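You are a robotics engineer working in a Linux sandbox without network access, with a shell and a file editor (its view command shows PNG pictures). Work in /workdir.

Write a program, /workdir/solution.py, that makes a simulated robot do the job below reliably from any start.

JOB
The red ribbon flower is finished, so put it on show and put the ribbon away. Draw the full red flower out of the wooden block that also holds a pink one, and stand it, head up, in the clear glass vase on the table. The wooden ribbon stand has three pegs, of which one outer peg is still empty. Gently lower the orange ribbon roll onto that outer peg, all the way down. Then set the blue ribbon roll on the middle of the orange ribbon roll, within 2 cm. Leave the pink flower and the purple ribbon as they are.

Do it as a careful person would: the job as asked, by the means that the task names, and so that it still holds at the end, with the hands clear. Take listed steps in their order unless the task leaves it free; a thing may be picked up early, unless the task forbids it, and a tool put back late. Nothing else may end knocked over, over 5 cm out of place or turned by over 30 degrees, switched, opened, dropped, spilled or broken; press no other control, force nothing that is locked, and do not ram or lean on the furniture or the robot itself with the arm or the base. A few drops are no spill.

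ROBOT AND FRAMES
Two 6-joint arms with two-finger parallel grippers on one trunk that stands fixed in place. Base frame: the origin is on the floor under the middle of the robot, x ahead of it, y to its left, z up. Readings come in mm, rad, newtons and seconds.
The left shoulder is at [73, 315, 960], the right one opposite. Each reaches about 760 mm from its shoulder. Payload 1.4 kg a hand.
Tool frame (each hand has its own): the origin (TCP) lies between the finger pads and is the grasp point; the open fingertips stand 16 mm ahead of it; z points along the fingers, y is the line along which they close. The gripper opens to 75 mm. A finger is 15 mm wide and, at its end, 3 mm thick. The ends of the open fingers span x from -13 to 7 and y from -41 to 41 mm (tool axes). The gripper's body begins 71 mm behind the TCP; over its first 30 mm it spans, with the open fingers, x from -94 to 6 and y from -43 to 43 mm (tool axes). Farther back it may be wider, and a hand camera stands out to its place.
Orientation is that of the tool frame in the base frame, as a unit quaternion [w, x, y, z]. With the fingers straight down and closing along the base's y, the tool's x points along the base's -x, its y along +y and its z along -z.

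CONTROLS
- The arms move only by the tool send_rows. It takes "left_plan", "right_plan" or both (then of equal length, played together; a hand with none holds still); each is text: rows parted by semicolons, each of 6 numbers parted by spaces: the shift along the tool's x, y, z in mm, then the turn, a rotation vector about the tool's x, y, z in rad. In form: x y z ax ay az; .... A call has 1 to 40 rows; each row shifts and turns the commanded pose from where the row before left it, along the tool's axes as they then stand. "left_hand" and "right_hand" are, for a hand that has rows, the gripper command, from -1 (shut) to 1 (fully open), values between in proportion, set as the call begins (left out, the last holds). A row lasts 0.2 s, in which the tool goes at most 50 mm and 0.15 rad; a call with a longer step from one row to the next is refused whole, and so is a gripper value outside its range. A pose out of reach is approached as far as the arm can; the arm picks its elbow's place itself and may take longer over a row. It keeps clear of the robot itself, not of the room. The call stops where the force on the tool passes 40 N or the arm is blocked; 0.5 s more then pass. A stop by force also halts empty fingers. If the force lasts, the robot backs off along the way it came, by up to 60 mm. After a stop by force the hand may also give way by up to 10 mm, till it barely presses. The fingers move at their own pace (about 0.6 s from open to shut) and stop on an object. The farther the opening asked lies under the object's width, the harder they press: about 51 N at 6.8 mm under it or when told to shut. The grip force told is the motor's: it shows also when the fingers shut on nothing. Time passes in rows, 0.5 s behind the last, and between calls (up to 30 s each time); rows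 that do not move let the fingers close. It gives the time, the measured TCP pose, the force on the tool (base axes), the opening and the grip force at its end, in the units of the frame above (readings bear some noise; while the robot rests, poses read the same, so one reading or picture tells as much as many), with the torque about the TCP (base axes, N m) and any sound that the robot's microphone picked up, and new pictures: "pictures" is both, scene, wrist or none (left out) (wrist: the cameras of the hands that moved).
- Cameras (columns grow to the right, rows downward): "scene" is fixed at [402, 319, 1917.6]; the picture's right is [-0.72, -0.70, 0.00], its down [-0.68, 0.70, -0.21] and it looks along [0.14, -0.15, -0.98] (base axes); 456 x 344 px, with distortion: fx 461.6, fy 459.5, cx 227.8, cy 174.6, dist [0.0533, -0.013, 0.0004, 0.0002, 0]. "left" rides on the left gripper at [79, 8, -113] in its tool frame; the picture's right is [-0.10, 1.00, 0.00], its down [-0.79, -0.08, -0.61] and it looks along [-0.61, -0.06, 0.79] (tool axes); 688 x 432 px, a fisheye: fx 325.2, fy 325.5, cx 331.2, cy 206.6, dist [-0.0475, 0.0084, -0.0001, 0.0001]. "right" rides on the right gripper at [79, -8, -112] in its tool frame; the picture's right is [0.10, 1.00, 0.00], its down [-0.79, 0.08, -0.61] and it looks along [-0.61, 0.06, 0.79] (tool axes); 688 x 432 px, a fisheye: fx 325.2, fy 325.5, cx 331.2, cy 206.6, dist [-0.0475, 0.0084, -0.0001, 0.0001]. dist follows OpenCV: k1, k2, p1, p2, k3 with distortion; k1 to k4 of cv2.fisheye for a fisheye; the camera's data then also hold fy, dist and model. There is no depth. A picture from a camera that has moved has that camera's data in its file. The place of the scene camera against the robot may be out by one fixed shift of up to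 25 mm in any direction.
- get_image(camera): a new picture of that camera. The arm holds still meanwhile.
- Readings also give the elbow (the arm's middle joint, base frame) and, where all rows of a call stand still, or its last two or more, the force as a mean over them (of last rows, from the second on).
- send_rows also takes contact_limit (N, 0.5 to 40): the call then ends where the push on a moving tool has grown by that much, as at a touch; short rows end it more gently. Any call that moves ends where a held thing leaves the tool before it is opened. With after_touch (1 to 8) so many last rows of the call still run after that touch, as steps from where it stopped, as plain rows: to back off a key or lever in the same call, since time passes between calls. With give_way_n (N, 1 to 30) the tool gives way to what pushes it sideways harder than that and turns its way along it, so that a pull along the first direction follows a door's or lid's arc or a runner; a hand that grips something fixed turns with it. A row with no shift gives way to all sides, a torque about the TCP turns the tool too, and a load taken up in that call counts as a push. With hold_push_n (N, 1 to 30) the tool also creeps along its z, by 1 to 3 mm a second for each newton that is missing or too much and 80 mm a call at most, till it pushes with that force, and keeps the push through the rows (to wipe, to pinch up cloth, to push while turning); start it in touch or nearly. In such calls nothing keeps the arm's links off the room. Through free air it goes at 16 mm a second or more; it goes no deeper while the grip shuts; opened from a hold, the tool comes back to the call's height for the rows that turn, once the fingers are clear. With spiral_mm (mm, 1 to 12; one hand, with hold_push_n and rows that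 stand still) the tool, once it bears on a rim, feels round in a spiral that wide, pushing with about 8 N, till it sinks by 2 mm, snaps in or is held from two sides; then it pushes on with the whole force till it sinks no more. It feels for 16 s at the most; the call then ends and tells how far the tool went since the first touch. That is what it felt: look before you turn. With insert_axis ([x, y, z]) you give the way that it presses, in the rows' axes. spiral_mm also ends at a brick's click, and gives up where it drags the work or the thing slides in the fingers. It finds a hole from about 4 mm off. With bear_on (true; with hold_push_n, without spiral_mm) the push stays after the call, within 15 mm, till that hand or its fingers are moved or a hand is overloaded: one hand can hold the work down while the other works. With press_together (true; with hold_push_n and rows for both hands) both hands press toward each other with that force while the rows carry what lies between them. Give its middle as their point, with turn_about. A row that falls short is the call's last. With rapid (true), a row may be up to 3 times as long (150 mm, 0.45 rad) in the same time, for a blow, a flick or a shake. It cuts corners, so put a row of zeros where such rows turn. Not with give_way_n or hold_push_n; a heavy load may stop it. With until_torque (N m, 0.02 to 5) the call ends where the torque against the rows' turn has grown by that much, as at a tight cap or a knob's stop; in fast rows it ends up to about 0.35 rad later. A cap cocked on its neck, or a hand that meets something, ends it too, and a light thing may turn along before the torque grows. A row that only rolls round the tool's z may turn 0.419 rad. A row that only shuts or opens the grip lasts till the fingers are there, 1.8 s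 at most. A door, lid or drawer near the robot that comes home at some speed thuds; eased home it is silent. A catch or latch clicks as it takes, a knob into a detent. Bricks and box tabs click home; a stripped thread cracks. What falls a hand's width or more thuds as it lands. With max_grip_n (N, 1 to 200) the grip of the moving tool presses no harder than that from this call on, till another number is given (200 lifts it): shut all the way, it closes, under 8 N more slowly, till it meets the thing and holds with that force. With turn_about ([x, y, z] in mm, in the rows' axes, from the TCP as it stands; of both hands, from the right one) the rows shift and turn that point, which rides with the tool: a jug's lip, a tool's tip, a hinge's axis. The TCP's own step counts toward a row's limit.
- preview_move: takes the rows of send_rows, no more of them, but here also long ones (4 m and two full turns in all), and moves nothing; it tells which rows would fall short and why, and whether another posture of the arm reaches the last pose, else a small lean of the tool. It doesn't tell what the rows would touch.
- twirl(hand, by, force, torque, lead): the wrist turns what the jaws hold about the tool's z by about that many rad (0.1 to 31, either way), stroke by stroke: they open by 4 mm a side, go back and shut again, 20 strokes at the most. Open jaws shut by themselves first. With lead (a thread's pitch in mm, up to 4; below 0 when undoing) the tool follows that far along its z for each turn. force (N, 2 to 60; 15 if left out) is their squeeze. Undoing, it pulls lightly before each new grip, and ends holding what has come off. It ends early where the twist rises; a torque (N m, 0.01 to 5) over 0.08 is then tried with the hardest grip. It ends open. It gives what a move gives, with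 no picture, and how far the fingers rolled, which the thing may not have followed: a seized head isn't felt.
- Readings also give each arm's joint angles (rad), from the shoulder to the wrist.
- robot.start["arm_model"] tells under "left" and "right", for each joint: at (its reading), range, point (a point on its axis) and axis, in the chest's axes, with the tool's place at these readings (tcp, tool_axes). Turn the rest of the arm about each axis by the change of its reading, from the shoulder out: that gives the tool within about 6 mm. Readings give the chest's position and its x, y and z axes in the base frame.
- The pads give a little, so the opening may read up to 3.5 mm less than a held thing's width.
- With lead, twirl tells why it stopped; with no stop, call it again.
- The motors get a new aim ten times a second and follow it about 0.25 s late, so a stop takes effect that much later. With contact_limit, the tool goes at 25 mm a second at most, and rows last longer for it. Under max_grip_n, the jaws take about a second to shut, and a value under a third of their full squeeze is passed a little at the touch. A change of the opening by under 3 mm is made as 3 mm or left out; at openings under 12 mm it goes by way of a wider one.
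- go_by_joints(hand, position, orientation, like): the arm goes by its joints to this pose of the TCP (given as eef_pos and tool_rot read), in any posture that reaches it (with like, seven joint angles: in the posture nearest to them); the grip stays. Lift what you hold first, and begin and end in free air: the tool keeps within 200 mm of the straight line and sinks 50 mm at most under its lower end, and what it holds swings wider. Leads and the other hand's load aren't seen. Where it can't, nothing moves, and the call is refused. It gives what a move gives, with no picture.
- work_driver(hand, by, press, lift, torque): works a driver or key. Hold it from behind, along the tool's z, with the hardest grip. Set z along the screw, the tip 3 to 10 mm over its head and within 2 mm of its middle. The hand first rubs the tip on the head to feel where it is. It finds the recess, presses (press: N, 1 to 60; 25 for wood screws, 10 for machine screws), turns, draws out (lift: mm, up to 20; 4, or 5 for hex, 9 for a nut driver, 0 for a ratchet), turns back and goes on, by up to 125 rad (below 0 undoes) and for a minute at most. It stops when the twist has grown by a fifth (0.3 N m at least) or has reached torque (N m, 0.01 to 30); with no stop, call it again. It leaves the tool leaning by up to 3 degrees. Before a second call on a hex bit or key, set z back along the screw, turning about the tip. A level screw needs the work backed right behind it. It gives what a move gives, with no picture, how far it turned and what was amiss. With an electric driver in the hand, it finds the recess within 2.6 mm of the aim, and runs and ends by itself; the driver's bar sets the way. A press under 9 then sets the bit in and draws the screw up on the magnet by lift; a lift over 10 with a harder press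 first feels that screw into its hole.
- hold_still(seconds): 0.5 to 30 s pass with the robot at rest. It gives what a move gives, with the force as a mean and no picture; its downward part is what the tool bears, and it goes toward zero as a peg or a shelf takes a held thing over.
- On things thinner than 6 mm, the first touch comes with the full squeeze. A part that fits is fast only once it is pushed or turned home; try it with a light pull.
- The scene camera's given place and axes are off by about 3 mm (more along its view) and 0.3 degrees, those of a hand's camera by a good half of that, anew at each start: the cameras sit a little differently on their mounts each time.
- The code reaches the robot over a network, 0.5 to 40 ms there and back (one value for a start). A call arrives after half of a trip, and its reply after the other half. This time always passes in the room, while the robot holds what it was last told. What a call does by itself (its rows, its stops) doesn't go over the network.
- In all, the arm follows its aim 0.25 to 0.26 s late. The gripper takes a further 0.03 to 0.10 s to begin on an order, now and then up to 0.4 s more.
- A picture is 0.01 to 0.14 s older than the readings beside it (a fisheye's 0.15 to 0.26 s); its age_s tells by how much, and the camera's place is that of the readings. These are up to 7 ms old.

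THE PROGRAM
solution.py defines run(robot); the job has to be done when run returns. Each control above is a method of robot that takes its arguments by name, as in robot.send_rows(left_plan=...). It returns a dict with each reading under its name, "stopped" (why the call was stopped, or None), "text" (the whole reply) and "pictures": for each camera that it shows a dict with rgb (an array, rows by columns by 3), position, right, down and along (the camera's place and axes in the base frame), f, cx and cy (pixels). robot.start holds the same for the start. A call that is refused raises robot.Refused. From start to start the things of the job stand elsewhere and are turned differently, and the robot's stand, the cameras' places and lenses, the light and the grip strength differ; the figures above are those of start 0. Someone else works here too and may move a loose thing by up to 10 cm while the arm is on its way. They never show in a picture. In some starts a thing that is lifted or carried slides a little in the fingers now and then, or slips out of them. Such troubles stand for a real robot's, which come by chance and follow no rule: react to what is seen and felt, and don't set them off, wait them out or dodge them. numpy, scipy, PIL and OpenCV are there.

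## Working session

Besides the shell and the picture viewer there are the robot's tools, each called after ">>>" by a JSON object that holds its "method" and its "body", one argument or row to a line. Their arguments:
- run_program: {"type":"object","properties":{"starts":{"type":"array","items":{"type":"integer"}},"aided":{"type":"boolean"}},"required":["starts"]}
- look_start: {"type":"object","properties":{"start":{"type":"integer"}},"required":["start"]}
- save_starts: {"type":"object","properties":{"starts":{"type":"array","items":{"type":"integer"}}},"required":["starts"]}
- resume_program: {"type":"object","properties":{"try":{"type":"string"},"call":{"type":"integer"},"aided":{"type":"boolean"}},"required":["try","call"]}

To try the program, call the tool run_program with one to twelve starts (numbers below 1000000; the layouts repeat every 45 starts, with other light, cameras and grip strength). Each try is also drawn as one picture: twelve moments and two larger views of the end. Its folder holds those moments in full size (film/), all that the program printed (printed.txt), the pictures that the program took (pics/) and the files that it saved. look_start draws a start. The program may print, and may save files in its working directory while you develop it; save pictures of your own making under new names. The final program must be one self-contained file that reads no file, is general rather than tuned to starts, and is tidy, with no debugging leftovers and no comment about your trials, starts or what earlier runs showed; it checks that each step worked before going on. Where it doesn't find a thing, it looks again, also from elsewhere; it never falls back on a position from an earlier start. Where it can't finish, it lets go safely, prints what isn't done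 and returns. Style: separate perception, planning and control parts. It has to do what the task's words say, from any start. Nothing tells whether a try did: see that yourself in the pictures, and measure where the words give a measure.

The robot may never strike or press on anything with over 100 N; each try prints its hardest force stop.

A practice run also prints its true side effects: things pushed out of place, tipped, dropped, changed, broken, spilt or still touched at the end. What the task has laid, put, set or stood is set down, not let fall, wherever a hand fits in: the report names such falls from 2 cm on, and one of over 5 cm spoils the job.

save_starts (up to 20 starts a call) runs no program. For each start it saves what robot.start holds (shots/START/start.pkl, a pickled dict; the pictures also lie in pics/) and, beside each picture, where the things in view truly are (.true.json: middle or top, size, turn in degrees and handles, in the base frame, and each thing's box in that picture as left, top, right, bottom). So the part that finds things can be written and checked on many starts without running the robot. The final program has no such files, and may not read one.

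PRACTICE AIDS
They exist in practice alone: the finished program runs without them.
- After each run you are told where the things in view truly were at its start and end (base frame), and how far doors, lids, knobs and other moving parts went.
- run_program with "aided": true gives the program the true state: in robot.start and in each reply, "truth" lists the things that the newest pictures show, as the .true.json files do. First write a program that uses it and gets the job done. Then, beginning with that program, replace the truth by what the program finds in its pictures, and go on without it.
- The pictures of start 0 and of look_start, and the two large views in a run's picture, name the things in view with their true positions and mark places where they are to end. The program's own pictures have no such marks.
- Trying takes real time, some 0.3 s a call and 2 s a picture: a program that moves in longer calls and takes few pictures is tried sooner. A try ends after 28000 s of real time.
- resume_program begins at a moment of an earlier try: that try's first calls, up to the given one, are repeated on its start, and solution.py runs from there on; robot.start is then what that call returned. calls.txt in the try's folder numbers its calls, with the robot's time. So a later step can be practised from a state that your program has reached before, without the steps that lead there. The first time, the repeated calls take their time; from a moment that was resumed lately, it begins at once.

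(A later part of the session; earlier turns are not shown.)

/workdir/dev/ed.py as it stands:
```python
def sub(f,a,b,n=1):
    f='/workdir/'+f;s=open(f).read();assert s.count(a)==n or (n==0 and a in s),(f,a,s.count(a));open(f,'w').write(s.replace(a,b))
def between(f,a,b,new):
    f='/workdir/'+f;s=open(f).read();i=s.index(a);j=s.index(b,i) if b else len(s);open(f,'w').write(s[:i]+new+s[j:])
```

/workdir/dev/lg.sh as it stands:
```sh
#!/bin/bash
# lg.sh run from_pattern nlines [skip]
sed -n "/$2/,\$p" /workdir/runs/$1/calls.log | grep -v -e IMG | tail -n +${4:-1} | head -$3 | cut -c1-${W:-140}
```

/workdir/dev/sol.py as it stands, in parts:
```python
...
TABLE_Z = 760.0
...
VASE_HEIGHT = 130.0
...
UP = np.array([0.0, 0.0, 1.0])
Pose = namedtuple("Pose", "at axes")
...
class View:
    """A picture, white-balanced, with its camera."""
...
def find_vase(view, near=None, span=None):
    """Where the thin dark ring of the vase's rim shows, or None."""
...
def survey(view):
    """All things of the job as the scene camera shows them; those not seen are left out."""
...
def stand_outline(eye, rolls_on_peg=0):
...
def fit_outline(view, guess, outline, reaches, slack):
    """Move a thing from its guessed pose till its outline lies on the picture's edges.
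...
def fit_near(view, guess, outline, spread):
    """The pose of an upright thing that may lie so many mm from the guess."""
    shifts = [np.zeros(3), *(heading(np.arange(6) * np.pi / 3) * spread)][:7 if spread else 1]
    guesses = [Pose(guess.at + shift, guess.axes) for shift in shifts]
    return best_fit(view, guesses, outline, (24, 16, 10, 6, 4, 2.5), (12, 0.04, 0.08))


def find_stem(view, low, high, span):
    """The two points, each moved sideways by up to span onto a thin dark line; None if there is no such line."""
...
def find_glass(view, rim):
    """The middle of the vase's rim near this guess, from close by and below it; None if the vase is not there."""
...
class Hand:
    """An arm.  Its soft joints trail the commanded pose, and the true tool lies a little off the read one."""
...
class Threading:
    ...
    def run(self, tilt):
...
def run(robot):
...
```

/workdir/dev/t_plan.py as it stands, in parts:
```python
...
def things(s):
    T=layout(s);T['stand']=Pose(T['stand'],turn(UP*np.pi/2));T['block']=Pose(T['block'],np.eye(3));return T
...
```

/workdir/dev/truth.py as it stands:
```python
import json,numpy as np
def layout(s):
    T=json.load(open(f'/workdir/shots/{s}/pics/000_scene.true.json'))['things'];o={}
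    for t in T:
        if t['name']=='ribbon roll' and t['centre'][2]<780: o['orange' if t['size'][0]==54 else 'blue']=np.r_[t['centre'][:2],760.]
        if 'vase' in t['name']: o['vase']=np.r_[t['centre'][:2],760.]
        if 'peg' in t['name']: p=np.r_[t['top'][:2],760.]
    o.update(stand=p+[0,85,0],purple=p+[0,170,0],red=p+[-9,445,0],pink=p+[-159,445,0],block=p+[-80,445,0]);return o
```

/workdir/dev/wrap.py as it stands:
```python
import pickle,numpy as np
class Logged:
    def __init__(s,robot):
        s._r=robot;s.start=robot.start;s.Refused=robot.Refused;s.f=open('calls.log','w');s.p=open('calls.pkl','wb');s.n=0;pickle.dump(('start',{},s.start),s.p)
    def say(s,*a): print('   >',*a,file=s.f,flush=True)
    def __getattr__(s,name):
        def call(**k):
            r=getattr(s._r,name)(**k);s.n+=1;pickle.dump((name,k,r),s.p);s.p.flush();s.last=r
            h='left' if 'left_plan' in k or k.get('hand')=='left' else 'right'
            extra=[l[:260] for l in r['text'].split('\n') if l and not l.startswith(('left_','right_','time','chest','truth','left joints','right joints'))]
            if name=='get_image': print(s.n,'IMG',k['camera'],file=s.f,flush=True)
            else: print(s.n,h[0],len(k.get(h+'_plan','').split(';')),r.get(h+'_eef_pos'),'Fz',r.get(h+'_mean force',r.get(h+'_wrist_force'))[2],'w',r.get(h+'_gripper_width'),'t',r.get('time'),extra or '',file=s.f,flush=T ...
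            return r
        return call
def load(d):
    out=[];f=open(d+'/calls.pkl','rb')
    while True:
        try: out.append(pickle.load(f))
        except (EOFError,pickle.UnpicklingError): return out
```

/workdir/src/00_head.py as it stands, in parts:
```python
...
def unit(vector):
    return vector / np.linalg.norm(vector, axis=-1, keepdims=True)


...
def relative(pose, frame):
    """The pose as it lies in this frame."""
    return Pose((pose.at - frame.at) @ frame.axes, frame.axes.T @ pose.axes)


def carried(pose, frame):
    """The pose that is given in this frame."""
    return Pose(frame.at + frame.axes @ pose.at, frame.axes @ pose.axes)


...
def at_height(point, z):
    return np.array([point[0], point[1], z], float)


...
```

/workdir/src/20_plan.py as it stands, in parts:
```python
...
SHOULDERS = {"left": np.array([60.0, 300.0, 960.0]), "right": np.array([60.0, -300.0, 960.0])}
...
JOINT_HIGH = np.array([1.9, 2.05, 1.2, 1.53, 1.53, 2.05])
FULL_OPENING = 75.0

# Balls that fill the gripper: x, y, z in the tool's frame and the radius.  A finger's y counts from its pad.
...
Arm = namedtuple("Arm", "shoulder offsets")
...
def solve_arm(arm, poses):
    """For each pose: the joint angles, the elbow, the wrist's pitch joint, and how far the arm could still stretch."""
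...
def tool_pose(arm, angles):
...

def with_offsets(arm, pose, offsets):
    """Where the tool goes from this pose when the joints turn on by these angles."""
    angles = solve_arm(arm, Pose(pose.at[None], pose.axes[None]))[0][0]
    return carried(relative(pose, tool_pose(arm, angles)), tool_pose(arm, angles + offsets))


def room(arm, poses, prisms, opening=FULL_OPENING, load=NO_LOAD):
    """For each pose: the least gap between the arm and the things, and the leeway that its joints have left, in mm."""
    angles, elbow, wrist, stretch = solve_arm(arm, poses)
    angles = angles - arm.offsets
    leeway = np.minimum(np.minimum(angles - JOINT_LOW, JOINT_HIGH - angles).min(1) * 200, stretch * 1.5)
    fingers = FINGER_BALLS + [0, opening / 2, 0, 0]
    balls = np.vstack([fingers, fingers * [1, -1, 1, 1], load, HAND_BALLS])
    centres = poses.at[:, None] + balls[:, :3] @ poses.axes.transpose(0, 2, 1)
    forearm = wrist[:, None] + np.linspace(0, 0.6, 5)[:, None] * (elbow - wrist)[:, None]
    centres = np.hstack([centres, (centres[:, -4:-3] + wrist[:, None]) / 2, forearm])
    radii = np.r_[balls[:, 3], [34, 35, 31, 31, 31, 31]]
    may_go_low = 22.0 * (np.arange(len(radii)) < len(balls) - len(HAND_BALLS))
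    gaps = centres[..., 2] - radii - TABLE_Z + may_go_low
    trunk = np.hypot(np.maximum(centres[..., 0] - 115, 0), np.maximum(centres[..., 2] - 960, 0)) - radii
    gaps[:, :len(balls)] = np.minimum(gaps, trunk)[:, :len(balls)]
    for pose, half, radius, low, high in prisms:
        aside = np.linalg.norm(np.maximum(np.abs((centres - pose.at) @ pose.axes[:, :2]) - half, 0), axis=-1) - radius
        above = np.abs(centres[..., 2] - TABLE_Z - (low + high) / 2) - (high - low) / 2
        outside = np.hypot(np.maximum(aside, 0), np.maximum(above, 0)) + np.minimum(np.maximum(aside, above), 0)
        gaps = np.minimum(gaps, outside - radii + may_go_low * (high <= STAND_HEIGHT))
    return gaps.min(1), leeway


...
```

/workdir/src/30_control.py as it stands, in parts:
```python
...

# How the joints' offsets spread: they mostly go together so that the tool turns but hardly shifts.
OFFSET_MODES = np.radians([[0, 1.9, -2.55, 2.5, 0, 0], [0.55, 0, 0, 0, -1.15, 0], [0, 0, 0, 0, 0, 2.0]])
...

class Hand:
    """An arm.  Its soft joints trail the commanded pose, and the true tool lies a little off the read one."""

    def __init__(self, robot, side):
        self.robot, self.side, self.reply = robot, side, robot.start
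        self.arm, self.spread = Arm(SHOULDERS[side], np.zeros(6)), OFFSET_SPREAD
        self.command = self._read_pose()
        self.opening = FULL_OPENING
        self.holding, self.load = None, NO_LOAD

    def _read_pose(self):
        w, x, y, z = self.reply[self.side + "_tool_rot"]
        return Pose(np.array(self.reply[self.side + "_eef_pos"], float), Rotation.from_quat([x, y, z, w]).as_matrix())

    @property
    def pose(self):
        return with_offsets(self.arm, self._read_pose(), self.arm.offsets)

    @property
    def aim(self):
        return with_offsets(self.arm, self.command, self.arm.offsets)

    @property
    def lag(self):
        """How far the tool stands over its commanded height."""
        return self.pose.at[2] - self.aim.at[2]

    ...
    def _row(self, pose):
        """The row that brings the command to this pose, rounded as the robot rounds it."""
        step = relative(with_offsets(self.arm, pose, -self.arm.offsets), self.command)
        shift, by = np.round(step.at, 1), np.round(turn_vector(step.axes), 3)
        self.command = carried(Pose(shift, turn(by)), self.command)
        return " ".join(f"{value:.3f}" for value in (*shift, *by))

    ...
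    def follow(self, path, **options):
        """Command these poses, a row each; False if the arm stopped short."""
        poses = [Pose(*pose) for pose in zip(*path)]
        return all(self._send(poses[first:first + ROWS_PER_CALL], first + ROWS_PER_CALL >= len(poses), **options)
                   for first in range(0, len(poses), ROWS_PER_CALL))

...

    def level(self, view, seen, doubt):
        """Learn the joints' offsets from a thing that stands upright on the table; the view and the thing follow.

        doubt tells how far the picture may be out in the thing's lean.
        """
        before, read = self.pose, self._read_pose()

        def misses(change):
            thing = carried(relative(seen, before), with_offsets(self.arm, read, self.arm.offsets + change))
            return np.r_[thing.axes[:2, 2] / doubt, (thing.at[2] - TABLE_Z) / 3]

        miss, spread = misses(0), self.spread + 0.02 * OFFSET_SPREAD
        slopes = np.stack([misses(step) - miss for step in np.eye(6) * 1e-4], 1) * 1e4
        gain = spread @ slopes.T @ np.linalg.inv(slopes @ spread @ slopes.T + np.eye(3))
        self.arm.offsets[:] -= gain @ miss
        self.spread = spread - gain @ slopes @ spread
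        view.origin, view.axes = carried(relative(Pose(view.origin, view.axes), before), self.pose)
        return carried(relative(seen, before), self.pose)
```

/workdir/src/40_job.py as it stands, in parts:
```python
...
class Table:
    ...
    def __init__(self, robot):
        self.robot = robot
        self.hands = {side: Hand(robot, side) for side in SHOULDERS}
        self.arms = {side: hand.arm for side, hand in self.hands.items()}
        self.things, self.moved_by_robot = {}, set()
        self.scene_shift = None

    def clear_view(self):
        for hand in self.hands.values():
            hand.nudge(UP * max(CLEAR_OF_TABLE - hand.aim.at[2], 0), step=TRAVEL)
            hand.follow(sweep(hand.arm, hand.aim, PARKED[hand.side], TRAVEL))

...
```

```bash
cd /workdir && cat src/14_outline.py
```

```text
# ----------------------------------------------------------------------------
# Perception: fitting outlines in the hand's pictures
# ----------------------------------------------------------------------------

# Points of an edge in a thing's own frame, with the edge's direction and the way from its dark
# side to its light side; the mix of R, G and B that shows it, the dark side's colour, and how far
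# in mm the real edge may stray from this ideal one.
Edge = namedtuple("Edge", "points along outward mix colour stray")
Fit = namedtuple("Fit", "at axes support")
GREY, WOOD_ON_GREY, DARK_WOOD = (0.3, 0.4, 0.3), (-0.9, 0, 1), (-0.3, 0, 1)


def straight_edge(start, end, outward, count, *looks):
    points = start + np.linspace(0.05, 0.95, count)[:, None] * (end - start)
    return Edge(points, np.tile(unit(end - start), (count, 1)), np.tile(outward, (count, 1)), *looks)


def round_edge(middle, radius, angles, outward, *looks):
    ways = heading(angles)
    return Edge(middle + ways * np.reshape(radius, (-1, 1)), np.cross(UP, ways), ways * outward, *looks)


def cylinder_edges(eye, foot, radius, height, counts, *looks):
    """The outline of an upright cylinder as seen from the eye: both sides, the top and the bottom."""
    towards = np.arctan2(*(eye - foot)[1::-1])
    graze = np.arccos(min(radius / max(level_distance(eye, foot), 1e-6), 1))
    edges = [straight_edge(foot + way * radius, foot + way * radius + UP * height, way, counts[0], *looks)
             for way in heading(towards + np.array([-graze, graze]))]
    spread = (np.arange(counts[1]) + 0.5) / counts[1] * 1.8 - 0.9
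    for z, far_side in ((height, eye[2] > foot[2] + height), (0, eye[2] < foot[2])):
        angles = towards + (np.pi + spread * (np.pi - graze) if far_side else spread * graze)
        arc = round_edge(foot + UP * z, radius, angles, 1, *looks)
        edges.append(arc._replace(outward=arc.outward + UP * (1 if z else -1)))
    return edges


def box_edges(eye, half, height, *looks):
    """The four rounded edges that outline a box which is seen from above."""
    edges = []
    for axis in (0, 1):
        for side in (-1, 1):
            way, along = np.eye(3)[axis] * side, np.eye(3)[1 - axis] * half[1 - axis]
            facing = eye @ way > half[axis]
            middle = way * (half[axis] - BEVEL) + UP * (BEVEL if facing else height - BEVEL)
            outward = unit(np.cross(along, middle - eye))
            outward *= np.sign(outward @ (way + UP * (-1 if facing else 1)))
            middle = middle + BEVEL * outward
            edges.append(straight_edge(middle - along, middle + along, outward, int(half[1 - axis] / 2), *looks))
    return edges


def block_outline(eye):
    edges = box_edges(eye, BLOCK_HALF, BLOCK_HEIGHT, WOOD_ON_GREY, "wood", 0.2)
    corners = np.array([[x, y, 0] for x in (-1, 1) for y in (-1, 1)]) * np.r_[BLOCK_HALF - BEVEL, 0]
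    left = unit(np.cross(UP, -eye))
    for way in (left, -left):
        corner = max(corners, key=lambda each: unit((each - eye) * [1, 1, 0]) @ way) + BEVEL * way
        edges.append(straight_edge(corner, corner + UP * BLOCK_HEIGHT, way, 15, WOOD_ON_GREY, "wood", 0.2))
    return edges


def rim_outline(eye):
    angles = np.linspace(0, 2 * np.pi, 60, endpoint=False)
    return [round_edge(UP * VASE_HEIGHT, VASE_RADIUS + way, angles, way, GREY, None, 0.3) for way in (-1, 1)]


def stand_outline(eye, rolls_on_peg=0):
    edges = box_edges(eye, STAND_HALF, STAND_HEIGHT, WOOD_ON_GREY, "wood", 0.15)
    for place, rolls in ((-1, rolls_on_peg), (0, 0), (1, 1)):
        foot = np.array([place * PEG_PITCH, 0, STAND_HEIGHT + rolls * ROLL_HEIGHT])
        *sides, top, bottom = cylinder_edges(eye, foot, PEG_RADIUS, PEG_TOP - foot[2], (22, 3),
                                             DARK_WOOD, "wood", 0.1)
        edges += sides + [top._replace(mix=WOOD_ON_GREY)] + ([] if rolls else [bottom])
    return edges


def roll_outline(eye, name, lifted):
    """The roll's frame lies in the middle of its underside.  Once it is lifted, its outer winding sags."""
    roll = ROLLS[name]
    edges = []
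    for edge in cylinder_edges(eye, np.zeros(3), roll.radius, roll.height, (12, 30), roll.mix, name, 0.15):
        ways = unit(edge.points * [1, 1, 0])
        angles = np.degrees(np.arctan2(ways[:, 1], ways[:, 0]))
        bulge = np.interp(angles, (0, roll.end_arc), (0.7, roll.end_gap), left=0, right=0)
        stray = np.where(bulge > 0, 1.5, 0.5) if lifted else edge.stray
        edges.append(edge._replace(points=edge.points + ways * bulge[:, None], stray=stray + 0.4 * bulge))
    top = UP * roll.height
    if (eye - top)[2] > 0.06 * np.linalg.norm(eye - top):
        angles = np.linspace(0, 2 * np.pi, 48, endpoint=False)
        radius = sum(size * np.cos(k * angles + phase) for k, (size, phase) in enumerate(roll.core))
        core = round_edge(top, radius, angles, -1, roll.mix, None, 0.1)
        edges.append(core._replace(along=unit(np.roll(core.points, -1, 0) - np.roll(core.points, 1, 0))))
        edges.append(round_edge(top, HOLE_RADIUS, angles[::2], 1, GREY, None, 0.1))
    return edges


def trace_edge(view, pose, edge, reach):
    """For each point of the edge: where it is found in the picture, the normal there, and whether it is."""
    points = pose.at + edge.points @ pose.axes.T
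    pixels = view.project(points)
    along = unit(view.project(points + 0.2 * edge.along @ pose.axes.T) - pixels + 1e-9)
    normal = along[:, ::-1] * [1, -1]
    outward = view.project(points + 0.2 * edge.outward @ pose.axes.T) - pixels
    normal *= np.sign((normal * outward).sum(1))[:, None]
    steps = np.arange(-reach - 2, reach + 2.01, 0.25 if reach < 4 else 0.5)
    line = pixels[:, None] + steps[:, None] * normal[:, None]
    values = sum(read_pixels(view.mixed(edge.mix), line + k * along[:, None]) for k in (-1, 0, 1)) / 3
    gap = int(round(1 / (steps[1] - steps[0])))
    rise = slope = values[:, 3 * gap:-gap] - values[:, gap:-3 * gap]
    offsets = steps[2 * gap:-2 * gap]
    if edge.colour:
        colour = read_pixels(view.colour(edge.colour), line)
        rise = rise * colour[:, :-4 * gap] * (1 - 0.5 * colour[:, 4 * gap:])
    best = np.argmax(rise * np.exp(-0.5 * (offsets / reach) ** 2), 1)
    close = np.abs(offsets - offsets[best][:, None]) < 2
    weights = np.maximum(slope - 0.6 * np.where(close, slope, 0).max(1)[:, None], 0) * close
    shift = weights @ offsets / np.maximum(weights.sum(1), 1e-9)
    visible = view.inside(pixels, 4)
    found = visible & (rise[np.arange(len(best)), best] > 0.02) & (np.abs(shift) < reach - 0.3)
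    return pixels + normal * shift[:, None], normal, found, visible


def fit_outline(view, guess, outline, reaches, slack):
    """Move a thing from its guessed pose till its outline lies on the picture's edges.

    slack tells how far the guess may be out: in mm, in lean and in its turn about the upright.
    """
    pose, state = Pose(guess.at, guess.axes), np.zeros(6)
    doubt = np.array([slack[0]] * 3 + [slack[1], slack[1], slack[2]])

    def moved(by):
        return Pose(guess.at + by[:3], turn(by[3:]) @ guess.axes)

    for reach in reaches:
        edges = outline((view.origin - pose.at) @ pose.axes)
        traces = [trace_edge(view, pose, edge, reach) for edge in edges]
        targets, normals, found, visible = (np.concatenate(part) for part in zip(*traces))
        points = np.concatenate([edge.points for edge in edges])
        stray = np.concatenate([np.zeros(len(edge.points)) + edge.stray for edge in edges])
        stray = np.hypot(0.2, stray * view.focal[0] / np.linalg.norm(pose.at - view.origin))

        def misses(by):
            at, axes = moved(by)
            return ((view.project(at + points @ axes.T) - targets) * normals).sum(1)

        for width in (reach / 2, reach / 4, reach / 8, reach / 8):
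            miss = misses(state)
            slopes = np.stack([misses(state + step) - miss for step in np.diag(doubt) * 1e-3], 1) * 1e3
            weights = found / (stray ** 2 + (miss / np.maximum(width / stray, 1)) ** 2) / 4
            normal_matrix = slopes.T @ (slopes * weights[:, None]) + np.eye(6)
            state = state - doubt * np.linalg.solve(normal_matrix, slopes.T @ (weights * miss) + state / doubt)
        pose = moved(state)
    agree = found & (np.abs(misses(state)) < np.minimum(2 * stray, 2))
    return Fit(*pose, agree.sum() / max(visible.sum(), 60))


def best_fit(view, guesses, outline, reaches, slack):
    """The fit from the guess that does best, made good from there."""
    best = max((fit_outline(view, guess, outline, reaches, slack) for guess in guesses), key=lambda fit: fit.support)
    return fit_outline(view, best, outline, (3, 2.5, 2.5), slack)


def fit_roll(view, name, guess, turns):
    """The pose of a roll that lies; which way its loose end points is tried at these turns from the guess."""
    guesses = [Pose(guess.at, guess.axes @ turn(UP * by)) for by in turns]
    return best_fit(view, guesses, partial(roll_outline, name=name, lifted=False), (12, 7, 4, 3), (7, 0.04, 0.1))


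def fit_held_roll(view, name, guess, pinch):
    """The pose of a roll in the fingers; it may have slid down or swung about the line of their pinch."""
    outline, slack = partial(roll_outline, name=name, lifted=True), (3, 0.06, 0.1)
    fit = fit_outline(view, guess, outline, (4, 3, 2.5, 2.5), slack)
    if fit.support > 0.62:
        return fit
    middle = guess.axes[:, 2] * ROLL_GRIP
    guesses = [Pose(guess.at + middle - turn(pinch * swing) @ middle - UP * down, turn(pinch * swing) @ guess.axes @ turn(UP * by))
               for down, swing, by in product((0, 6, 12), (0, -0.25, 0.25), (0, -0.3, 0.3))]
    return max(fit, best_fit(view, guesses, outline, (10, 6, 4, 3), slack), key=lambda each: each.support)


def fit_near(view, guess, outline, spread):
    """The pose of an upright thing that may lie so many mm from the guess."""
    shifts = [np.zeros(3), *(heading(np.arange(6) * np.pi / 3) * spread)][:7 if spread else 1]
    guesses = [Pose(guess.at + shift, guess.axes) for shift in shifts]
    return best_fit(view, guesses, outline, (24, 16, 10, 6, 4, 2.5), (12, 0.04, 0.08))


def find_stem(view, low, high, span):
    """The two points, each moved sideways by up to span onto a thin dark line; None if there is no such line."""
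    aside, offsets = unit(np.cross(high - low, low - view.origin)), np.arange(-span, span, 0.25)
    shares = np.linspace(0, 1, 50)[:, None]
    strip = (low + shares * (high - low))[:, None] + offsets[:, None] * aside
    left, middle, right = (view.sample(view.grey, strip + by * aside) for by in (-3, 0, 3))
    seen = (left > 0) & (right > 0)
    dark = seen * ramp(1 - middle / np.maximum(np.minimum(left, right), 0.05), 0, 0.9)
    ends = np.stack(np.meshgrid(*[np.arange(len(offsets))] * 2), -1).reshape(-1, 2)
    cells = np.rint(ends[:, 0] + shares * (ends[:, 1] - ends[:, 0])).astype(int)
    score = np.take_along_axis(dark, cells, 1).sum(0) / max(seen.any(1).sum(), 15)
    if score.max() < 0.3:
        return None
    moves = offsets[ends[score > 0.95 * score.max()]].mean(0)
    return low + moves[0] * aside, high + moves[1] * aside


def find_glass(view, rim):
    """The middle of the vase's rim near this guess, from close by and below it; None if the vase is not there."""
    grey = np.log(cv2.GaussianBlur(view.grey, (0, 0), 0.9) + 0.1)
    across, down = (np.abs(cv2.Sobel(grey, -1, *order)) / 8 for order in ((1, 0), (0, 1)))
    upright, level = (cv2.blur(cv2.dilate(ramp(a - 0.5 * b, 0.003, 0.015), np.ones((3, 3))), (3, 3))
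                      for a, b in ((across, down), (down, across)))
    towards = np.arctan2(*(view.origin - rim)[1::-1])
    graze = np.arccos(VASE_BORE / level_distance(view.origin, rim))
    lines = [(level, heading(towards + np.linspace(-0.85, 0.85, 16) * graze) * VASE_BORE, 4 * UP),
             (level, -heading(towards + np.linspace(-1.2, 1.2, 16)) * VASE_BORE, -4 * UP)]
    lines += [(upright, way * VASE_BORE - np.linspace(2, 36, 10)[:, None] * UP, 4 * way)
              for way in heading(towards + np.array([-graze, graze]))]
    ahead = -heading(towards)
    shifts = np.array(list(product(np.arange(-14, 15, 2), np.arange(-18, 19, 1.5), np.arange(-15, 16, 1.5))))
    middles, scores = rim + shifts @ [ahead, np.cross(UP, ahead), UP], 0
    for lean in (-0.06, 0, 0.06):
        placed = [(image, middles[:, None] + points @ turn(ahead * lean).T, beside) for image, points, beside in lines]
        shares = [(view.sample(image, at) - 0.4 * view.sample(image, at + beside)).mean(1) for image, at, beside in placed]
        scores = np.maximum(scores, (np.mean(shares, 0) + np.sort(shares, 0)[1]) / 2)
    return middles[np.argmax(scores)] if scores.max() > 0.6 else None
```

```bash
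cd /workdir && ls dev; cat dev/hooks.py dev/devsol.py dev/build.sh; cat dev/t_lev.py; cat dev/c3.py; cat dev/x_cal.py
```

```text
__pycache__
base.py
bias.py
bias2.py
build.sh
c1.py
c2.py
c3.py
cal.pkl
calib_roll.py
crop.py
devsol.py
e1.py
e2.py
ed.py
fake.py
fit0.py
fit1.py
fits.pkl
fr.py
g1.py
glass.pkl
held.pkl
hooks.py
j0.py
j1.py
j2.py
j3.py
j4.py
j5.py
je.pkl
je.py
kin0.py
lg.sh
mk_glass.py
mk_held.py
mm.py
mont.py
o1.py
o2.py
ov.py
q.py
q2.py
q3.py
q4.py
r1.py
show.sh
slides.py
sol.py
t_glass.py
t_held.py
t_lev.py
t_plan.py
t_rim.py
t_rim2.py
t_rim3.py
t_roll.py
t_scene.py
t_stand.py
t_stand2.py
t_tw.py
tr.py
truth.py
tv.py
util.py
vs.py
wrap.py
x_cal.py
x_hop.py
import sol,numpy as np,traceback
from wrap import Logged
np.set_printoptions(precision=1,suppress=True,linewidth=200)
def install(say):
    D=np.degrees
    def show(x):
        if isinstance(x,sol.Fit): return 'at %s lean %s yaw %.0f sup %.2f'%(x.at,D(x.axes[:2,2]),D(np.arctan2(*x.axes[1::-1,0])),x.support)
        if isinstance(x,sol.Pose): return '%s yaw %.0f'%(x.at,D(np.arctan2(*x.axes[1::-1,0])))
        if isinstance(x,dict): return ' '.join(k+show(v) for k,v in x.items())
        return str(x)
    def wrap(o,n,pre=False):
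        f=getattr(o,n)
        def g(*a,**k):
            if pre: say('==',n,*[x for x in a if isinstance(x,(str,tuple)) and not isinstance(x,sol.Pose)])
            r=f(*a,**k)
            if not pre: say(n,show(r))
            return r
        setattr(o,n,g)
    for n in 'survey fit_near fit_held_roll fit_roll find_stem find_glass plan_flower plan_roll'.split(): wrap(sol,n)
    for n in 'draw_flower locate_rim stand_flower locate_stand pick_roll'.split(): wrap(sol,n,True)
    for n in 'come_over_peg line_up slide_down lift_off'.split(): wrap(sol.Threading,n,True)
    m=sol.Threading.measure
    def measure(s,*a):
        r=m(s,*a);sh,by=s.errors();say('M h %.1f'%(s.height-sol.PEG_TOP),'shift',sh[:2],'by',D(by)[:2],'lag',s.hand.pose.at-s.hand.aim.at,'held',s.held.at);return r
    sol.Threading.measure=measure
    lv=sol.Hand.level
    def level(s,*a):
        r=lv(s,*a);say('offs',D(s.arm.offsets));return r
    sol.Hand.level=level
    ti=sol.Trouble.__init__
    def init(s,*a): say('TROUBLE',*a);Exception.__init__(s,*a)
    sol.Trouble.__init__=init
def run(robot):
    r=Logged(robot);install(r.say);sol.run(r)
import sys; sys.path.insert(0,'/workdir/dev')
import hooks
def run(robot): hooks.run(robot)
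#!/bin/bash
cd /workdir && cat src/[0-9]*.py > dev/sol.py
import sys,re; sys.path.insert(0,'/workdir/dev')
from util import *
from wrap import load
from t_plan import things
np.set_printoptions(formatter={'float':lambda x:'%5.1f'%x})
class R:
    def __init__(s,C): s.C=C;s.start=C[0][2]
    def get_image(s,camera): return s.C[s.n][2]
def last_n(L,i): return int([l for l in L[:i].strip().split('\n') if l[0].isdigit()][-1].split()[0])
def job(run):
    try: L=open(f'/workdir/runs/{run}/calls.log').read()
    except: return
    if 'find_glass' not in L: return
    C=load('/workdir/runs/'+run);T=things(int(run.split('start')[1])%45)
    T['vase']=at_height([t for t in C[0][2]['truth'] if t['name']=='glass vase'][0]['centre'],TABLE_Z)
    n1=last_n(L,L.index('   > fit_near'));n2=last_n(L,L.index('   > fit_near',L.index('locate_rim')));n3=last_n(L,L.index('   > find_glass'))
    out=[];txt=''
    for mode in ('none','rim'):
        r=R(C);h=Hand(r,C[n1][1]['camera'])
        def look(n):
            r.n=n;h.reply=[c[2] for c in C[:n] if c[0]=='send_rows'][-1];return h.look()
        v=look(n1);b=h.level(v,fit_near(v,T['block'],block_outline,22),0.008)
        v=look(n2)
        if mode in('board','both'):
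            for nm,o in (('block',block_outline),('stand',stand_outline)):
                f=fit_near(v,T[nm],o,20)
                if mode=='board': txt+=' %s%.2f'%(nm[0],f.support)
                if f.support>0.6: h.level(v,f,0.008)
        at=find_vase(v,T['vase'],130);rim=fit_near(v,Pose((T['vase'] if at is None else at),np.eye(3)),rim_outline,8);rim=Pose(rim.at+rim.axes[:,2]*VASE_HEIGHT,rim.axes)
        if mode in('rim','both'):
            p=h.level(v,Pose(rim.at-rim.axes[:,2]*VASE_HEIGHT,rim.axes),0.025);rim=Pose(p.at+p.axes[:,2]*VASE_HEIGHT,p.axes)
        v=look(n3);P=h.pose;ahead=unit(np.cross(P.axes[:,1],UP))
        if mode=='none':
            g=find_glass(v,rim.at)
            if g is None: return run+' none'
            G=relative(Pose(g,np.eye(3)),P)
        g=carried(G,P).at;ray=unit(g-v.origin);left=unit(np.cross(UP,ray));d=rim.at-g
        out.append([d@left,d@np.cross(ray,left),d@ray])
    return run,np.array(out),txt
from multiprocessing import Pool
A=[]
for t in Pool(2).map(job,sys.argv[1:]):
    if isinstance(t,tuple): print(t[0],*t[1],t[2]);A.append(t[1])
    elif t: print(t)
print(np.mean(A,0));print(np.std(A,0))
import sys; sys.path.insert(0,'/workdir/dev')
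from util import *
from fr import ik,rp
from wrap import load
np.set_printoptions(formatter={'float':lambda x:'%5.1f'%x},linewidth=200)
R=pickle.load(open('/workdir/dev/cal.pkl','rb'));A=Arm(SHOULDERS['left'],np.zeros(6))
for run,D in R.items():
    C0=load('/workdir/runs/'+run)[0][2];qs=ik('left',rp(C0,'left'));qh=ik('right',rp(C0,'right'));print(run,'start',np.degrees(qs),'home',np.degrees(qh))
    Q=[ik('left',Pose(*d[1])) for d in D]
    def res(x,ref):
        dq=np.radians(x[:6]);t=x[6:] if ref is None else tool_pose(A,ref).at-tool_pose(A,ref+dq).at;o=[]
        for d,q in zip(D,Q):
            read,P=Pose(*d[1]),Pose(*d[2]);M=carried(relative(read,tool_pose(A,q)),tool_pose(A,q+dq));M=Pose(M.at+t,M.axes)
            B=carried(relative(Pose(d[5],np.eye(3)),P),M);o.append(np.r_[B.at-d[5],np.degrees(turn_vector(B.axes))/0.3])
        return np.concatenate(o)
    for nm,ref in (('free',None),('start',qs),('home',qh)):
        s=least_squares(res,np.zeros(9 if ref is None else 6),args=(ref,),loss='soft_l1',f_scale=3);m=1.48*np.median(abs(s.fun.reshape(-1,6)),0);dq=np.radians(s.x[:6])
        print('%-6s'%nm,m[:3],m[3:]*0.3,s.x,'cost %.0f'%s.cost,*([tool_pose(A,r).at-tool_pose(A,r+dq).at for r in (qs,qh)] if ref is None else []))
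import sys; sys.path.insert(0,'/workdir/dev')
import sol
from sol import *
from wrap import Logged
def samples(arm,things,view0,cam,count,rng):
    out=[];pr=obstacles(things)
    while len(out)<count:
        q=rng.uniform([-1.1,-0.2,-1,-1.4,-1.4,-1.9],[0.9,1.3,0.9,1.4,1.4,1.9]);P=tool_pose(arm,q)
        if P.at[0]<200 or P.at[2]<880 or P.at[2]>1120: continue
        view0.origin,view0.axes=carried(cam,P);b=things['block']
        pts=b.at+np.array([[x,y,z] for x in(-110,0,110) for y in (-40,40) for z in (0,50)])@b.axes.T
        px=view0.project(pts)
        if not 200<np.linalg.norm(b.at-view0.origin)<380 or not view0.inside(px,12).all(): continue
        if ((px[:,1]>190)&(abs(px[:,0]-331)<170)).sum()>2: continue
        g,l=room(arm,Pose(P.at[None],P.axes[None]),pr)
        if g[0]>60 and l[0]>15: out.append((q,P))
    return out
def run(robot):
    r=Logged(robot);t=Table(r);t.clear_view();t.look_round('block');h=t.hands['left'];v=h.look();cam=relative(Pose(v.origin,v.axes),h.pose)
    S=samples(h.arm,t.things,v,cam,36,np.random.default_rng(1));q=np.array([0.8,0,0,1.5,0,0])
    while S:
        k=int(np.argmin([np.abs(s[0]-q).sum() for s in S]));q,P=S.pop(k)
        try: t.travel(h,P)
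        except Trouble as e: r.say(e);continue
        h._send([],2);h.look()
```

```bash
cd /workdir && cat dev/ed.py && cat > dev/e3.py <<'EOF'
import sys; sys.path.insert(0,'/workdir/dev')
from ed import *
P='src/20_plan.py'
sub(P,'''FULL_OPENING = 75.0
''','''HOME_ANGLES = np.radians([0, 26.7, 3.3, 59.7, 0, 0])
FULL_OPENING = 75.0
''')
between(P,'def with_offsets(arm','def room(','''def offset_arm(side, offsets):
    """The arm whose joints are out by these angles.  It is set up so that its tool's place is right at home."""
    plain = Arm(SHOULDERS[side], np.zeros(6))
    shift = tool_pose(plain, HOME_ANGLES).at - tool_pose(plain, HOME_ANGLES + offsets).at
    return Arm(plain.shoulder + shift, offsets)


def same_readings(pose, arm, other):
    """Where the other arm's tool is when its motors read as those of this arm do at this pose."""
    angles = solve_arm(arm, Pose(pose.at[None], pose.axes[None]))[0][0]
    return carried(relative(pose, tool_pose(arm, angles)), tool_pose(other, angles - arm.offsets + other.offsets))


''')
C='src/30_control.py'
between(C,'# How the joints','\n\nclass Hand','''# How far the joints' offsets may be out at first, and how far they seem to drift between two pictures.
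OFFSET_SPREAD = np.diag(np.radians([1.0, 1.0, 1.0, 3.5, 3.5, 3.5]) ** 2)
OFFSET_DRIFT = np.diag(np.radians([0.15, 0.2, 0.2, 0.3, 0.3, 0.3]) ** 2)
''')
sub(C,'''        self.arm, self.spread = Arm(SHOULDERS[side], np.zeros(6)), OFFSET_SPREAD
''','''        self.arm = self.read_arm = offset_arm(side, np.zeros(6))
        self.spread = OFFSET_SPREAD
''')
sub(C,'with_offsets(self.arm, self._read_pose(), self.arm.offsets)','same_readings(self._read_pose(), self.read_arm, self.arm)')
sub(C,'with_offsets(self.arm, self.command, self.arm.offsets)','same_readings(self.command, self.read_arm, self.arm)')
sub(C,'with_offsets(self.arm, pose, -self.arm.offsets)','same_readings(pose, self.arm, self.read_arm)')
s=open('/workdir/'+C).read();i=s.index('    def level(self')
s=s[:i]+'''    def level(self, view, seen, doubt, facing=None):
        """Learn the joints' offsets from a thing that stands upright on the table; the view and the thing follow.

        doubt tells how far the picture may be out in the thing's lean, and facing where its x axis is known to point.
        """
        before, read, first = self.pose, self._read_pose(), self.arm.offsets

        def misses(offsets):
            thing = carried(relative(seen, before), same_readings(read, self.read_arm, offset_arm(self.side, offsets)))
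            turned = 0 if facing is None else np.cross(facing, thing.axes[:, 0])[2]
            return np.r_[thing.axes[:2, 2] / doubt, (thing.at[2] - TABLE_Z) / 3, turned / 0.03]

        offsets, spread = first, self.spread + OFFSET_DRIFT
        for _ in range(2):
            miss = misses(offsets)
            slopes = np.stack([misses(offsets + step) - miss for step in np.eye(6) * 1e-4], 1) * 1e4
            gain = spread @ slopes.T @ np.linalg.inv(slopes @ spread @ slopes.T + np.eye(len(miss)))
            offsets = first - gain @ (miss + slopes @ (first - offsets))
        self.arm, self.spread = offset_arm(self.side, offsets), spread - gain @ slopes @ spread
        view.origin, view.axes = carried(relative(Pose(view.origin, view.axes), before), self.pose)
        return carried(relative(seen, before), self.pose)


'''
open('/workdir/'+C,'w').write(s)
J='src/40_job.py'
sub(J,'''        self.arms = {side: hand.arm for side, hand in self.hands.items()}
''','')
sub(J,'''    def clear_view(self):''','''    @property
    def arms(self):
        return {side: hand.arm for side, hand in self.hands.items()}

    def clear_view(self):''')
EOF
cp -r src src_024 && python3 dev/e3.py && dev/build.sh && cat dev/util.py dev/t_plan.py | head -60; ls runs | tr '\n' ' '
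```

```text
def sub(f,a,b,n=1):
    f='/workdir/'+f;s=open(f).read();assert s.count(a)==n or (n==0 and a in s),(f,a,s.count(a));open(f,'w').write(s.replace(a,b))
def between(f,a,b,new):
    f='/workdir/'+f;s=open(f).read();i=s.index(a);j=s.index(b,i) if b else len(s);open(f,'w').write(s[:i]+new+s[j:])
import sol,pickle,sys,time,glob
from sol import *
from base import pose,CAL
np.set_printoptions(precision=2,suppress=True,linewidth=170)
def hview(r,h='right',C=None):
    v=View(r['pictures'][h]);p,R=pose(r,h);D=R@(CAL[h] if C is None else C)@R.T;v.axes=D@v.axes;v.origin=p+D@(v.origin-p);return v
def draw(v,items,crop=None,zoom=1):
    im=np.clip(v.rgb[...,::-1]*255,0,255).astype(np.uint8);im=cv2.resize(im,None,fx=zoom,fy=zoom,interpolation=cv2.INTER_CUBIC)
    for fit,outline in items:
        for e in outline((v.origin-fit.at)@fit.axes):
            t,n,ok,vis=trace_edge(v,fit,e,2.5);u=v.project(fit.at+e.points@fit.axes.T)
            for a,b,o in zip(u,t,ok):
                if abs(a).max()<2000: cv2.circle(im,tuple(np.int32(((a+.5)*zoom-.5)*16)),int(8*zoom**.7),(0,255,0) if o and np.linalg.norm(a-b)<1 else (0,255,255) if o else (255,0,255),-1,shift=4)
    if crop is not None:
        c=np.int32(v.project(crop[0])*zoom);w=int(crop[1]*zoom/2);im=cv2.copyMakeBorder(im,2*w,2*w,2*w,2*w,0);im=im[c[1]+w:c[1]+3*w,c[0]+w:c[0]+3*w]
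        if im.shape[:2]!=(2*w,2*w): im=np.zeros((2*w,2*w,3),np.uint8)
    return np.ascontiguousarray(im[::-1,::-1])
def mont(ims,cols,out='/workdir/view/a.png'):
    ims=list(ims)
    while len(ims)%cols: ims.append(ims[0]*0)
    cv2.imwrite(out,np.vstack([np.hstack(ims[i:i+cols]) for i in range(0,len(ims),cols)]))
def lean(f): return np.degrees(f.axes[:2,2])
from util import *
from truth import layout
def things(s):
    T=layout(s);T['stand']=Pose(T['stand'],turn(UP*np.pi/2));T['block']=Pose(T['block'],np.eye(3));return T
ARMS={h:Arm(SHOULDERS[h],np.zeros(6)) for h in SHOULDERS}
def job(s):
    D=np.degrees
    T=things(s);side=plan_flower(ARMS,T);a=plan_stem_grip(ARMS[side],T);b=plan_vase_entry(ARMS[side],a.tilt-VASE_LEAN,T)
    txt='%2d %s stem %3.0f@%4.0f t%2.0f s%3.0f vase %3.0f@%4.0f'%(s,side[0],a[0],*D(a[1:]),b[0],D(b[1]));T['red']=T['vase']+heading(b[1])*60;ts=[]
    for n in('orange','blue'):
        side,t=plan_roll(ARMS,n,T);a=plan_roll_grip(ARMS[side],t,n,T);b=plan_threading(ARMS[side],t,n,T);ts.append(round(D(t)))
        txt+=' | %s t%2.0f grip %3.0f@%4.0f peg %3.0f@%4.0f'%(side[0],D(t),a[0],D(a[1]),b[0],D(b[1]));del T[n]
    return txt,ts
if __name__=='__main__':
    from multiprocessing import Pool
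    R=Pool(2).map(job,range(45))
    for t,ts in R:
        if max(ts)>=46: print(t)
    print(sorted(t[1][0] for t in R))
004_start2 005_start1 006_start1 006_start15 006_start46 007_start1 008_start2 009_start15 010_start30 011_start30 012_start30 013_start11 013_start16 014_start2 015_start1 015_start10 016_start1 016_start10 017_start1 017_start11 018_start1 018_start11 019_start1 019_start11 020_start0 020_start10 020_start21 020_start26 020_start3 020_start5 021_start3 022_start60 022_start61 022_start62 022_start63 022_start64 022_start65 022_start66 022_start67 022_start68 022_start69 022_start70 022_start71 023_start63 023_start65 023_start68 023_start69 023_start70 023_start71 024_start72 024_start73 024_start74 024_start75 024_start76 024_start77 024_start78 024_start79 024_start81 024_start82 024_start83 025_start65 025_start73 
```

```bash
cd /workdir && cat > dev/t_lev2.py <<'EOF'
import sys,re; sys.path.insert(0,'/workdir/dev')
from util import *
from wrap import load
from t_plan import things
np.set_printoptions(formatter={'float':lambda x:'%5.1f'%x})
class R:
    def __init__(s,C): s.C=C;s.start=C[0][2]
    def get_image(s,camera): return s.C[s.n][2]
def last_n(L,i): return int([l for l in L[:i].strip().split('\n') if l[0].isdigit()][-1].split()[0])
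def job(run):
    try: L=open(f'/workdir/runs/{run}/calls.log').read()
    except: return
    if 'find_stem' not in L: return
    C=load('/workdir/runs/'+run);T=things(int(run.split('start')[1])%45)
    T['vase']=at_height([t for t in C[0][2]['truth'] if t['name']=='glass vase'][0]['centre'],TABLE_Z)
    n0=last_n(L,L.index('   > survey'));S=survey(View(C[n0][2]['pictures']['scene']))
    n1=last_n(L,L.index('   > fit_near'));i=L.index('   > find_stem');ns=last_n(L,L.index('   > find_stem',i+20))
    out=[];txt='yaw %4.1f'%np.degrees(np.arctan(S['block'].axes[1,0]/S['block'].axes[0,0]))
    for mode in (0,1):
        r=R(C);h=Hand(r,C[n1][1]['camera'])
        def look(n):
            r.n=n;h.reply=[c[2] for c in C[:n] if c[0]=='send_rows'][-1];return h.look()
        v=look(n1);b=h.level(v,fit_near(v,S['block'],block_outline,22),0.008,S['block'].axes[:,0] if mode else None)
        hole=b.at+[75,0,0] if 0 else b.at+b.axes[:,0]*75*np.sign(b.axes[0,0])
        st=find_stem(v,hole+UP*55,hole+UP*168,13)
        if st is None: return run+' nostem'
        v=look(ns);s2=find_stem(v,*st,55)
        o=list((b.at-T['block'].at)[:2])+[np.nan if s2 is None else (s2[1]+s2[0]-st[0]-st[1])@unit(np.cross(UP,st[0]-v.origin))/2]
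        if mode: txt+=' %s'%np.degrees(h.arm.offsets)
        try:
            n2=last_n(L,L.index('   > fit_near',L.index('locate_rim')));n3=last_n(L,L.index('   > find_glass'))
            v=look(n2);at=find_vase(v,T['vase'],130);rim=fit_near(v,Pose((T['vase'] if at is None else at),np.eye(3)),rim_outline,8)
            p=h.level(v,rim,0.025);rim=p.at+p.axes[:,2]*VASE_HEIGHT
            v=look(n3);g=find_glass(v,rim);ray=unit(g-v.origin);left=unit(np.cross(UP,ray));d=rim-g
            o+=[d@left,d@np.cross(ray,left),d@ray]
        except Exception as e: o+=[np.nan]*3
        out.append(o)
    return run,np.array(out),txt
from multiprocessing import Pool
A=[]
for t in Pool(2).map(job,sys.argv[1:]):
    if isinstance(t,tuple): print(t[0][:3],t[0][9:],*t[1],t[2]);A.append(t[1])
    elif t: print(t)
print(np.nanmean(A,0));print(np.nanstd(A,0))
EOF
export OMP_NUM_THREADS=1; time python3 dev/t_lev2.py $(ls runs | grep -E '^02[24]')
```

```text
multiprocessing.pool.RemoteTraceback: 
"""
Traceback (most recent call last):
  File "/workdir/dev/t_lev2.py", line 17, in job
    n1=last_n(L,L.index('   > fit_near'));i=L.index('   > find_stem');ns=last_n(L,L.index('   > find_stem',i+20))
                                                                                  ~~~~~~~^^^^^^^^^^^^^^^^^^^^^^^
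ValueError: substring not found
"""

The above exception was the direct cause of the following exception:

Traceback (most recent call last):
  File "/workdir/dev/t_lev2.py", line 41, in <module>
    for t in Pool(2).map(job,sys.argv[1:]):
             ~~~~~~~~~~~^^^^^^^^^^^^^^^^^^
ValueError: substring not found

real	2m37.008s
user	3m31.724s
sys	1m19.199s
```

```bash
cd /workdir && sed -i "s/if 'find_stem' not in L: return/if L.count('find_stem')<2: return/" dev/t_lev2.py; export OMP_NUM_THREADS=1; time python3 dev/t_lev2.py $(ls runs | grep -E '^02[24]')
```

```text
022 60 [ -1.2   0.5  -0.8   1.6  -2.4   3.5] [ -1.3   1.6  -1.2   1.6  -2.4   3.5] yaw  0.0 [  0.1  -0.0  -0.1  -1.6  -1.5   1.4]
022 61 [ -2.4  -2.8  -0.2  -3.0  -4.4  -0.9] [ -2.8  -0.7  -1.0  -3.0  -4.4  -0.9] yaw  0.0 [  0.2  -0.2  -0.2  -2.0  -1.1   0.3]
022 62 [ -2.7   2.9  -1.8  -1.6  -5.2   2.9] [ -2.6   2.4  -1.7  -1.6  -5.2   2.9] yaw  0.0 [ -0.0  -0.0   0.0   0.2  -0.2  -0.7]
022 63 [ -1.8   3.3  -3.7  -1.6  -6.9   2.1] [ -1.7   1.3  -2.9  -1.6  -6.9   2.1] yaw  0.0 [ -0.2   0.1  -0.0  -0.5   1.0   2.0]
022 64 [ -2.9   9.9  -2.5   1.5  -2.2  -4.5] [ -2.8   7.9  -1.6   1.5  -2.2  -4.5] yaw  0.0 [ -0.2  -0.2  -0.1  -1.3   0.4   1.8]
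022 65 [  0.1   5.3  -1.9   2.9  -0.4  -2.5] [ -0.1   4.6  -1.5   2.9  -0.4  -2.5] yaw  0.0 [ -0.1   0.3   0.3   4.0   0.4  -2.8]
022 66 [  5.0  -0.5  -3.8  -3.0  -4.1  -2.8] [  7.0   0.6  -3.1  -3.0  -4.1  -2.8] yaw  0.0 [ -0.1  -0.1  -0.1  -0.6  -2.1   0.2]
022 67 [  0.1   4.3  -3.8  -1.6  -4.2   5.2] [  0.0   4.6  -3.8  -1.6  -4.2   5.2] yaw  0.0 [  0.0   0.1   0.1   0.6  -1.8  -1.0]
022 68 [ -1.6   4.9  -3.6  -0.0  -7.0   1.6] [ -1.3   2.7  -2.9  -0.0  -7.0   1.6] yaw  0.0 [ -0.2   0.0   0.0   0.2  -2.6   1.4]
022 69 [  1.1  -3.5  -0.5   1.5  -4.4  -1.0] [  1.2  -2.3  -1.1   1.5  -4.4  -1.0] yaw  0.0 [  0.1  -0.1  -0.1  -1.4  -0.3   0.3]
022 70 [  1.0   3.3  -1.8   0.0  -4.9   0.4] [  1.0   3.1  -1.7   0.0  -4.9   0.4] yaw  0.0 [ -0.0   0.2   0.0   0.1   1.1   1.6]
024 72 [ -1.1   3.6  -2.9   1.5  -2.2  -2.9] [ -1.3   4.4  -3.9  -0.0  -2.8   3.3] yaw  0.0 [  0.1   0.1   0.0   0.0  -0.3  -0.1]
024 73 [  0.1  -7.5  28.3   nan   nan   nan] [  0.8  -3.6  21.9   nan   nan   nan] yaw  0.0 [  0.4  -0.5  -0.3  -2.8   3.7  -1.5]
024 74 [ -1.8  -4.4   2.5   0.0  -2.0   1.5] [ -1.7   2.3   0.3   1.5  -1.4  -0.4] yaw  3.0 [  0.6   0.1   0.1   0.5  -1.3  -2.9]
024 75 [  2.3   2.8  -4.6   0.0  -7.7  -0.8] [  2.5   1.2  -2.5  -0.0  -7.7  -0.7] yaw  0.0 [ -0.2  -0.2   0.0   0.4   0.8  -0.4]
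024 76 [ -1.1   6.3  -6.6   0.0  -2.0   1.5] [ -1.3   8.6  -9.3   0.0  -2.0   1.5] yaw  3.0 [  0.2   0.1   0.2   2.3   2.7  -4.0]
024 77 [ -1.9   3.8  -3.6  -4.8  -6.5   6.2] [ -1.7   2.5  -1.9  -4.9  -7.1   8.1] yaw  0.0 [ -0.1   0.0   0.0   0.5   2.1   0.0]
024 78 [  1.5  -2.4   4.1  -1.6  -5.6   2.2] [  1.1  -0.1   1.3  -1.6  -5.6   2.2] yaw  0.0 [  0.2  -0.0   0.1   0.8  -0.7  -2.5]
024 79 [  2.3   4.7  -5.1   1.5  -2.8  -1.1] [  1.8   9.0 -10.4  -1.6  -4.2   2.7] yaw  3.0 [  0.4  -0.1  -0.0  -0.1   0.9  -3.3]
024 81 [ -0.4  -1.1  -9.3   3.2  -9.9   4.5] [  0.2  -7.2  -2.2   1.6  -9.2   2.7] yaw -3.0 [ -0.6  -0.1   0.0   0.6  -2.5   2.6]
024 82 [ -0.4   1.7   0.2  -1.6  -4.6   4.8] [ -0.5   2.4  -0.8  -1.6  -4.6   4.8] yaw  0.0 [  0.1  -0.2  -0.2  -2.5  -0.2   1.5]
024 83 [  1.8  -4.4   5.2  -1.6  -5.4   2.7] [  1.4  -1.3   0.9  -3.1  -5.4   2.6] yaw  0.0 [  0.2  -0.1  -0.1  -1.3  -0.9  -0.5]
[[ -0.2   1.4  -0.7  -0.3  -4.5   1.1]
 [ -0.1   2.0  -1.3  -0.6  -4.6   1.5]]
[[  1.9   4.2   7.1   2.0   2.3   2.9]
 [  2.2   3.8   5.7   1.9   2.2   2.9]]
real	2m28.129s
user	3m14.658s
sys	1m17.034s
```

```bash
cd /workdir && cat > dev/t_yaw.py <<'EOF'
import sys; sys.path.insert(0,'/workdir/dev')
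from util import *
from t_plan import things
def job(s):
    st=pickle.load(open(f'/workdir/shots/{s}/start.pkl','rb'));v=View(st['pictures']['scene']);S=survey(v);o=[]
    for n,ol in(('block',block_outline),('stand',lambda e:stand_outline(e,0))):
        if n not in S: o+=[np.nan]*3;continue
        f=fit_outline(v,S[n],ol,(4,3,2.5),(5,0.003,0.05));y=lambda p:(np.degrees(np.arctan2(p.axes[1,0],p.axes[0,0]))+45)%90-45
        o+=[y(S[n]),y(f),f.support]
    return o
from multiprocessing import Pool
A=np.array(Pool(2).map(job,range(0,24)));print(A);print(np.nanstd(A,0))
EOF
export OMP_NUM_THREADS=1; time python3 dev/t_yaw.py; W=200 dev/lg.sh 024_start73 '' 45
```

```text
[[ 0.   -0.3   0.39  0.    0.02  0.87]
 [ 0.    0.75  0.69  0.    0.39  0.73]
 [  nan   nan   nan  0.   -0.03  0.92]
 [ 0.    0.1   0.71  0.    0.03  0.89]
 [ 0.   -0.26  0.74  0.   -0.37  0.63]
 [ 0.   -0.21  0.77  0.   -0.07  0.7 ]
 [ 0.    0.35  0.74  0.    0.11  0.82]
 [ 0.   -0.24  0.83  0.   -0.32  0.86]
 [ 0.    0.21  0.78  0.    0.22  0.58]
 [ 0.   -0.01  0.77  0.    0.12  0.88]
 [ 0.    0.12  0.83  0.   -0.01  0.88]
 [ 3.    0.35  0.89  0.   -0.04  0.88]
 [ 0.    0.51  0.93  0.    0.    0.82]
 [ 0.    0.19  0.69  0.   -0.    0.75]
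 [ 0.   -0.35  0.97  0.   -0.29  0.91]
 [ 3.    0.42  0.84  0.    0.21  0.91]
 [ 0.    0.06  0.71  0.    0.01  0.8 ]
 [ 0.   -0.19  0.79  0.    0.1   0.91]
 [ 3.    0.11  0.88  0.   -0.12  0.91]
 [ 0.   -0.28  0.78  0.   -0.03  0.88]
 [ 0.   -0.07  0.8   0.   -0.28  0.8 ]
 [ 0.    0.31  0.95  0.    0.07  0.91]
 [ 0.   -0.08  0.64  0.    0.13  0.86]
 [ 0.    0.01  0.74  0.    0.    0.82]]
[1.01 0.29 0.12 0.   0.17 0.09]
real	0m40.931s
user	1m14.965s
sys	0m2.206s
sed: -e expression #1, char 0: no previous regular expression
```

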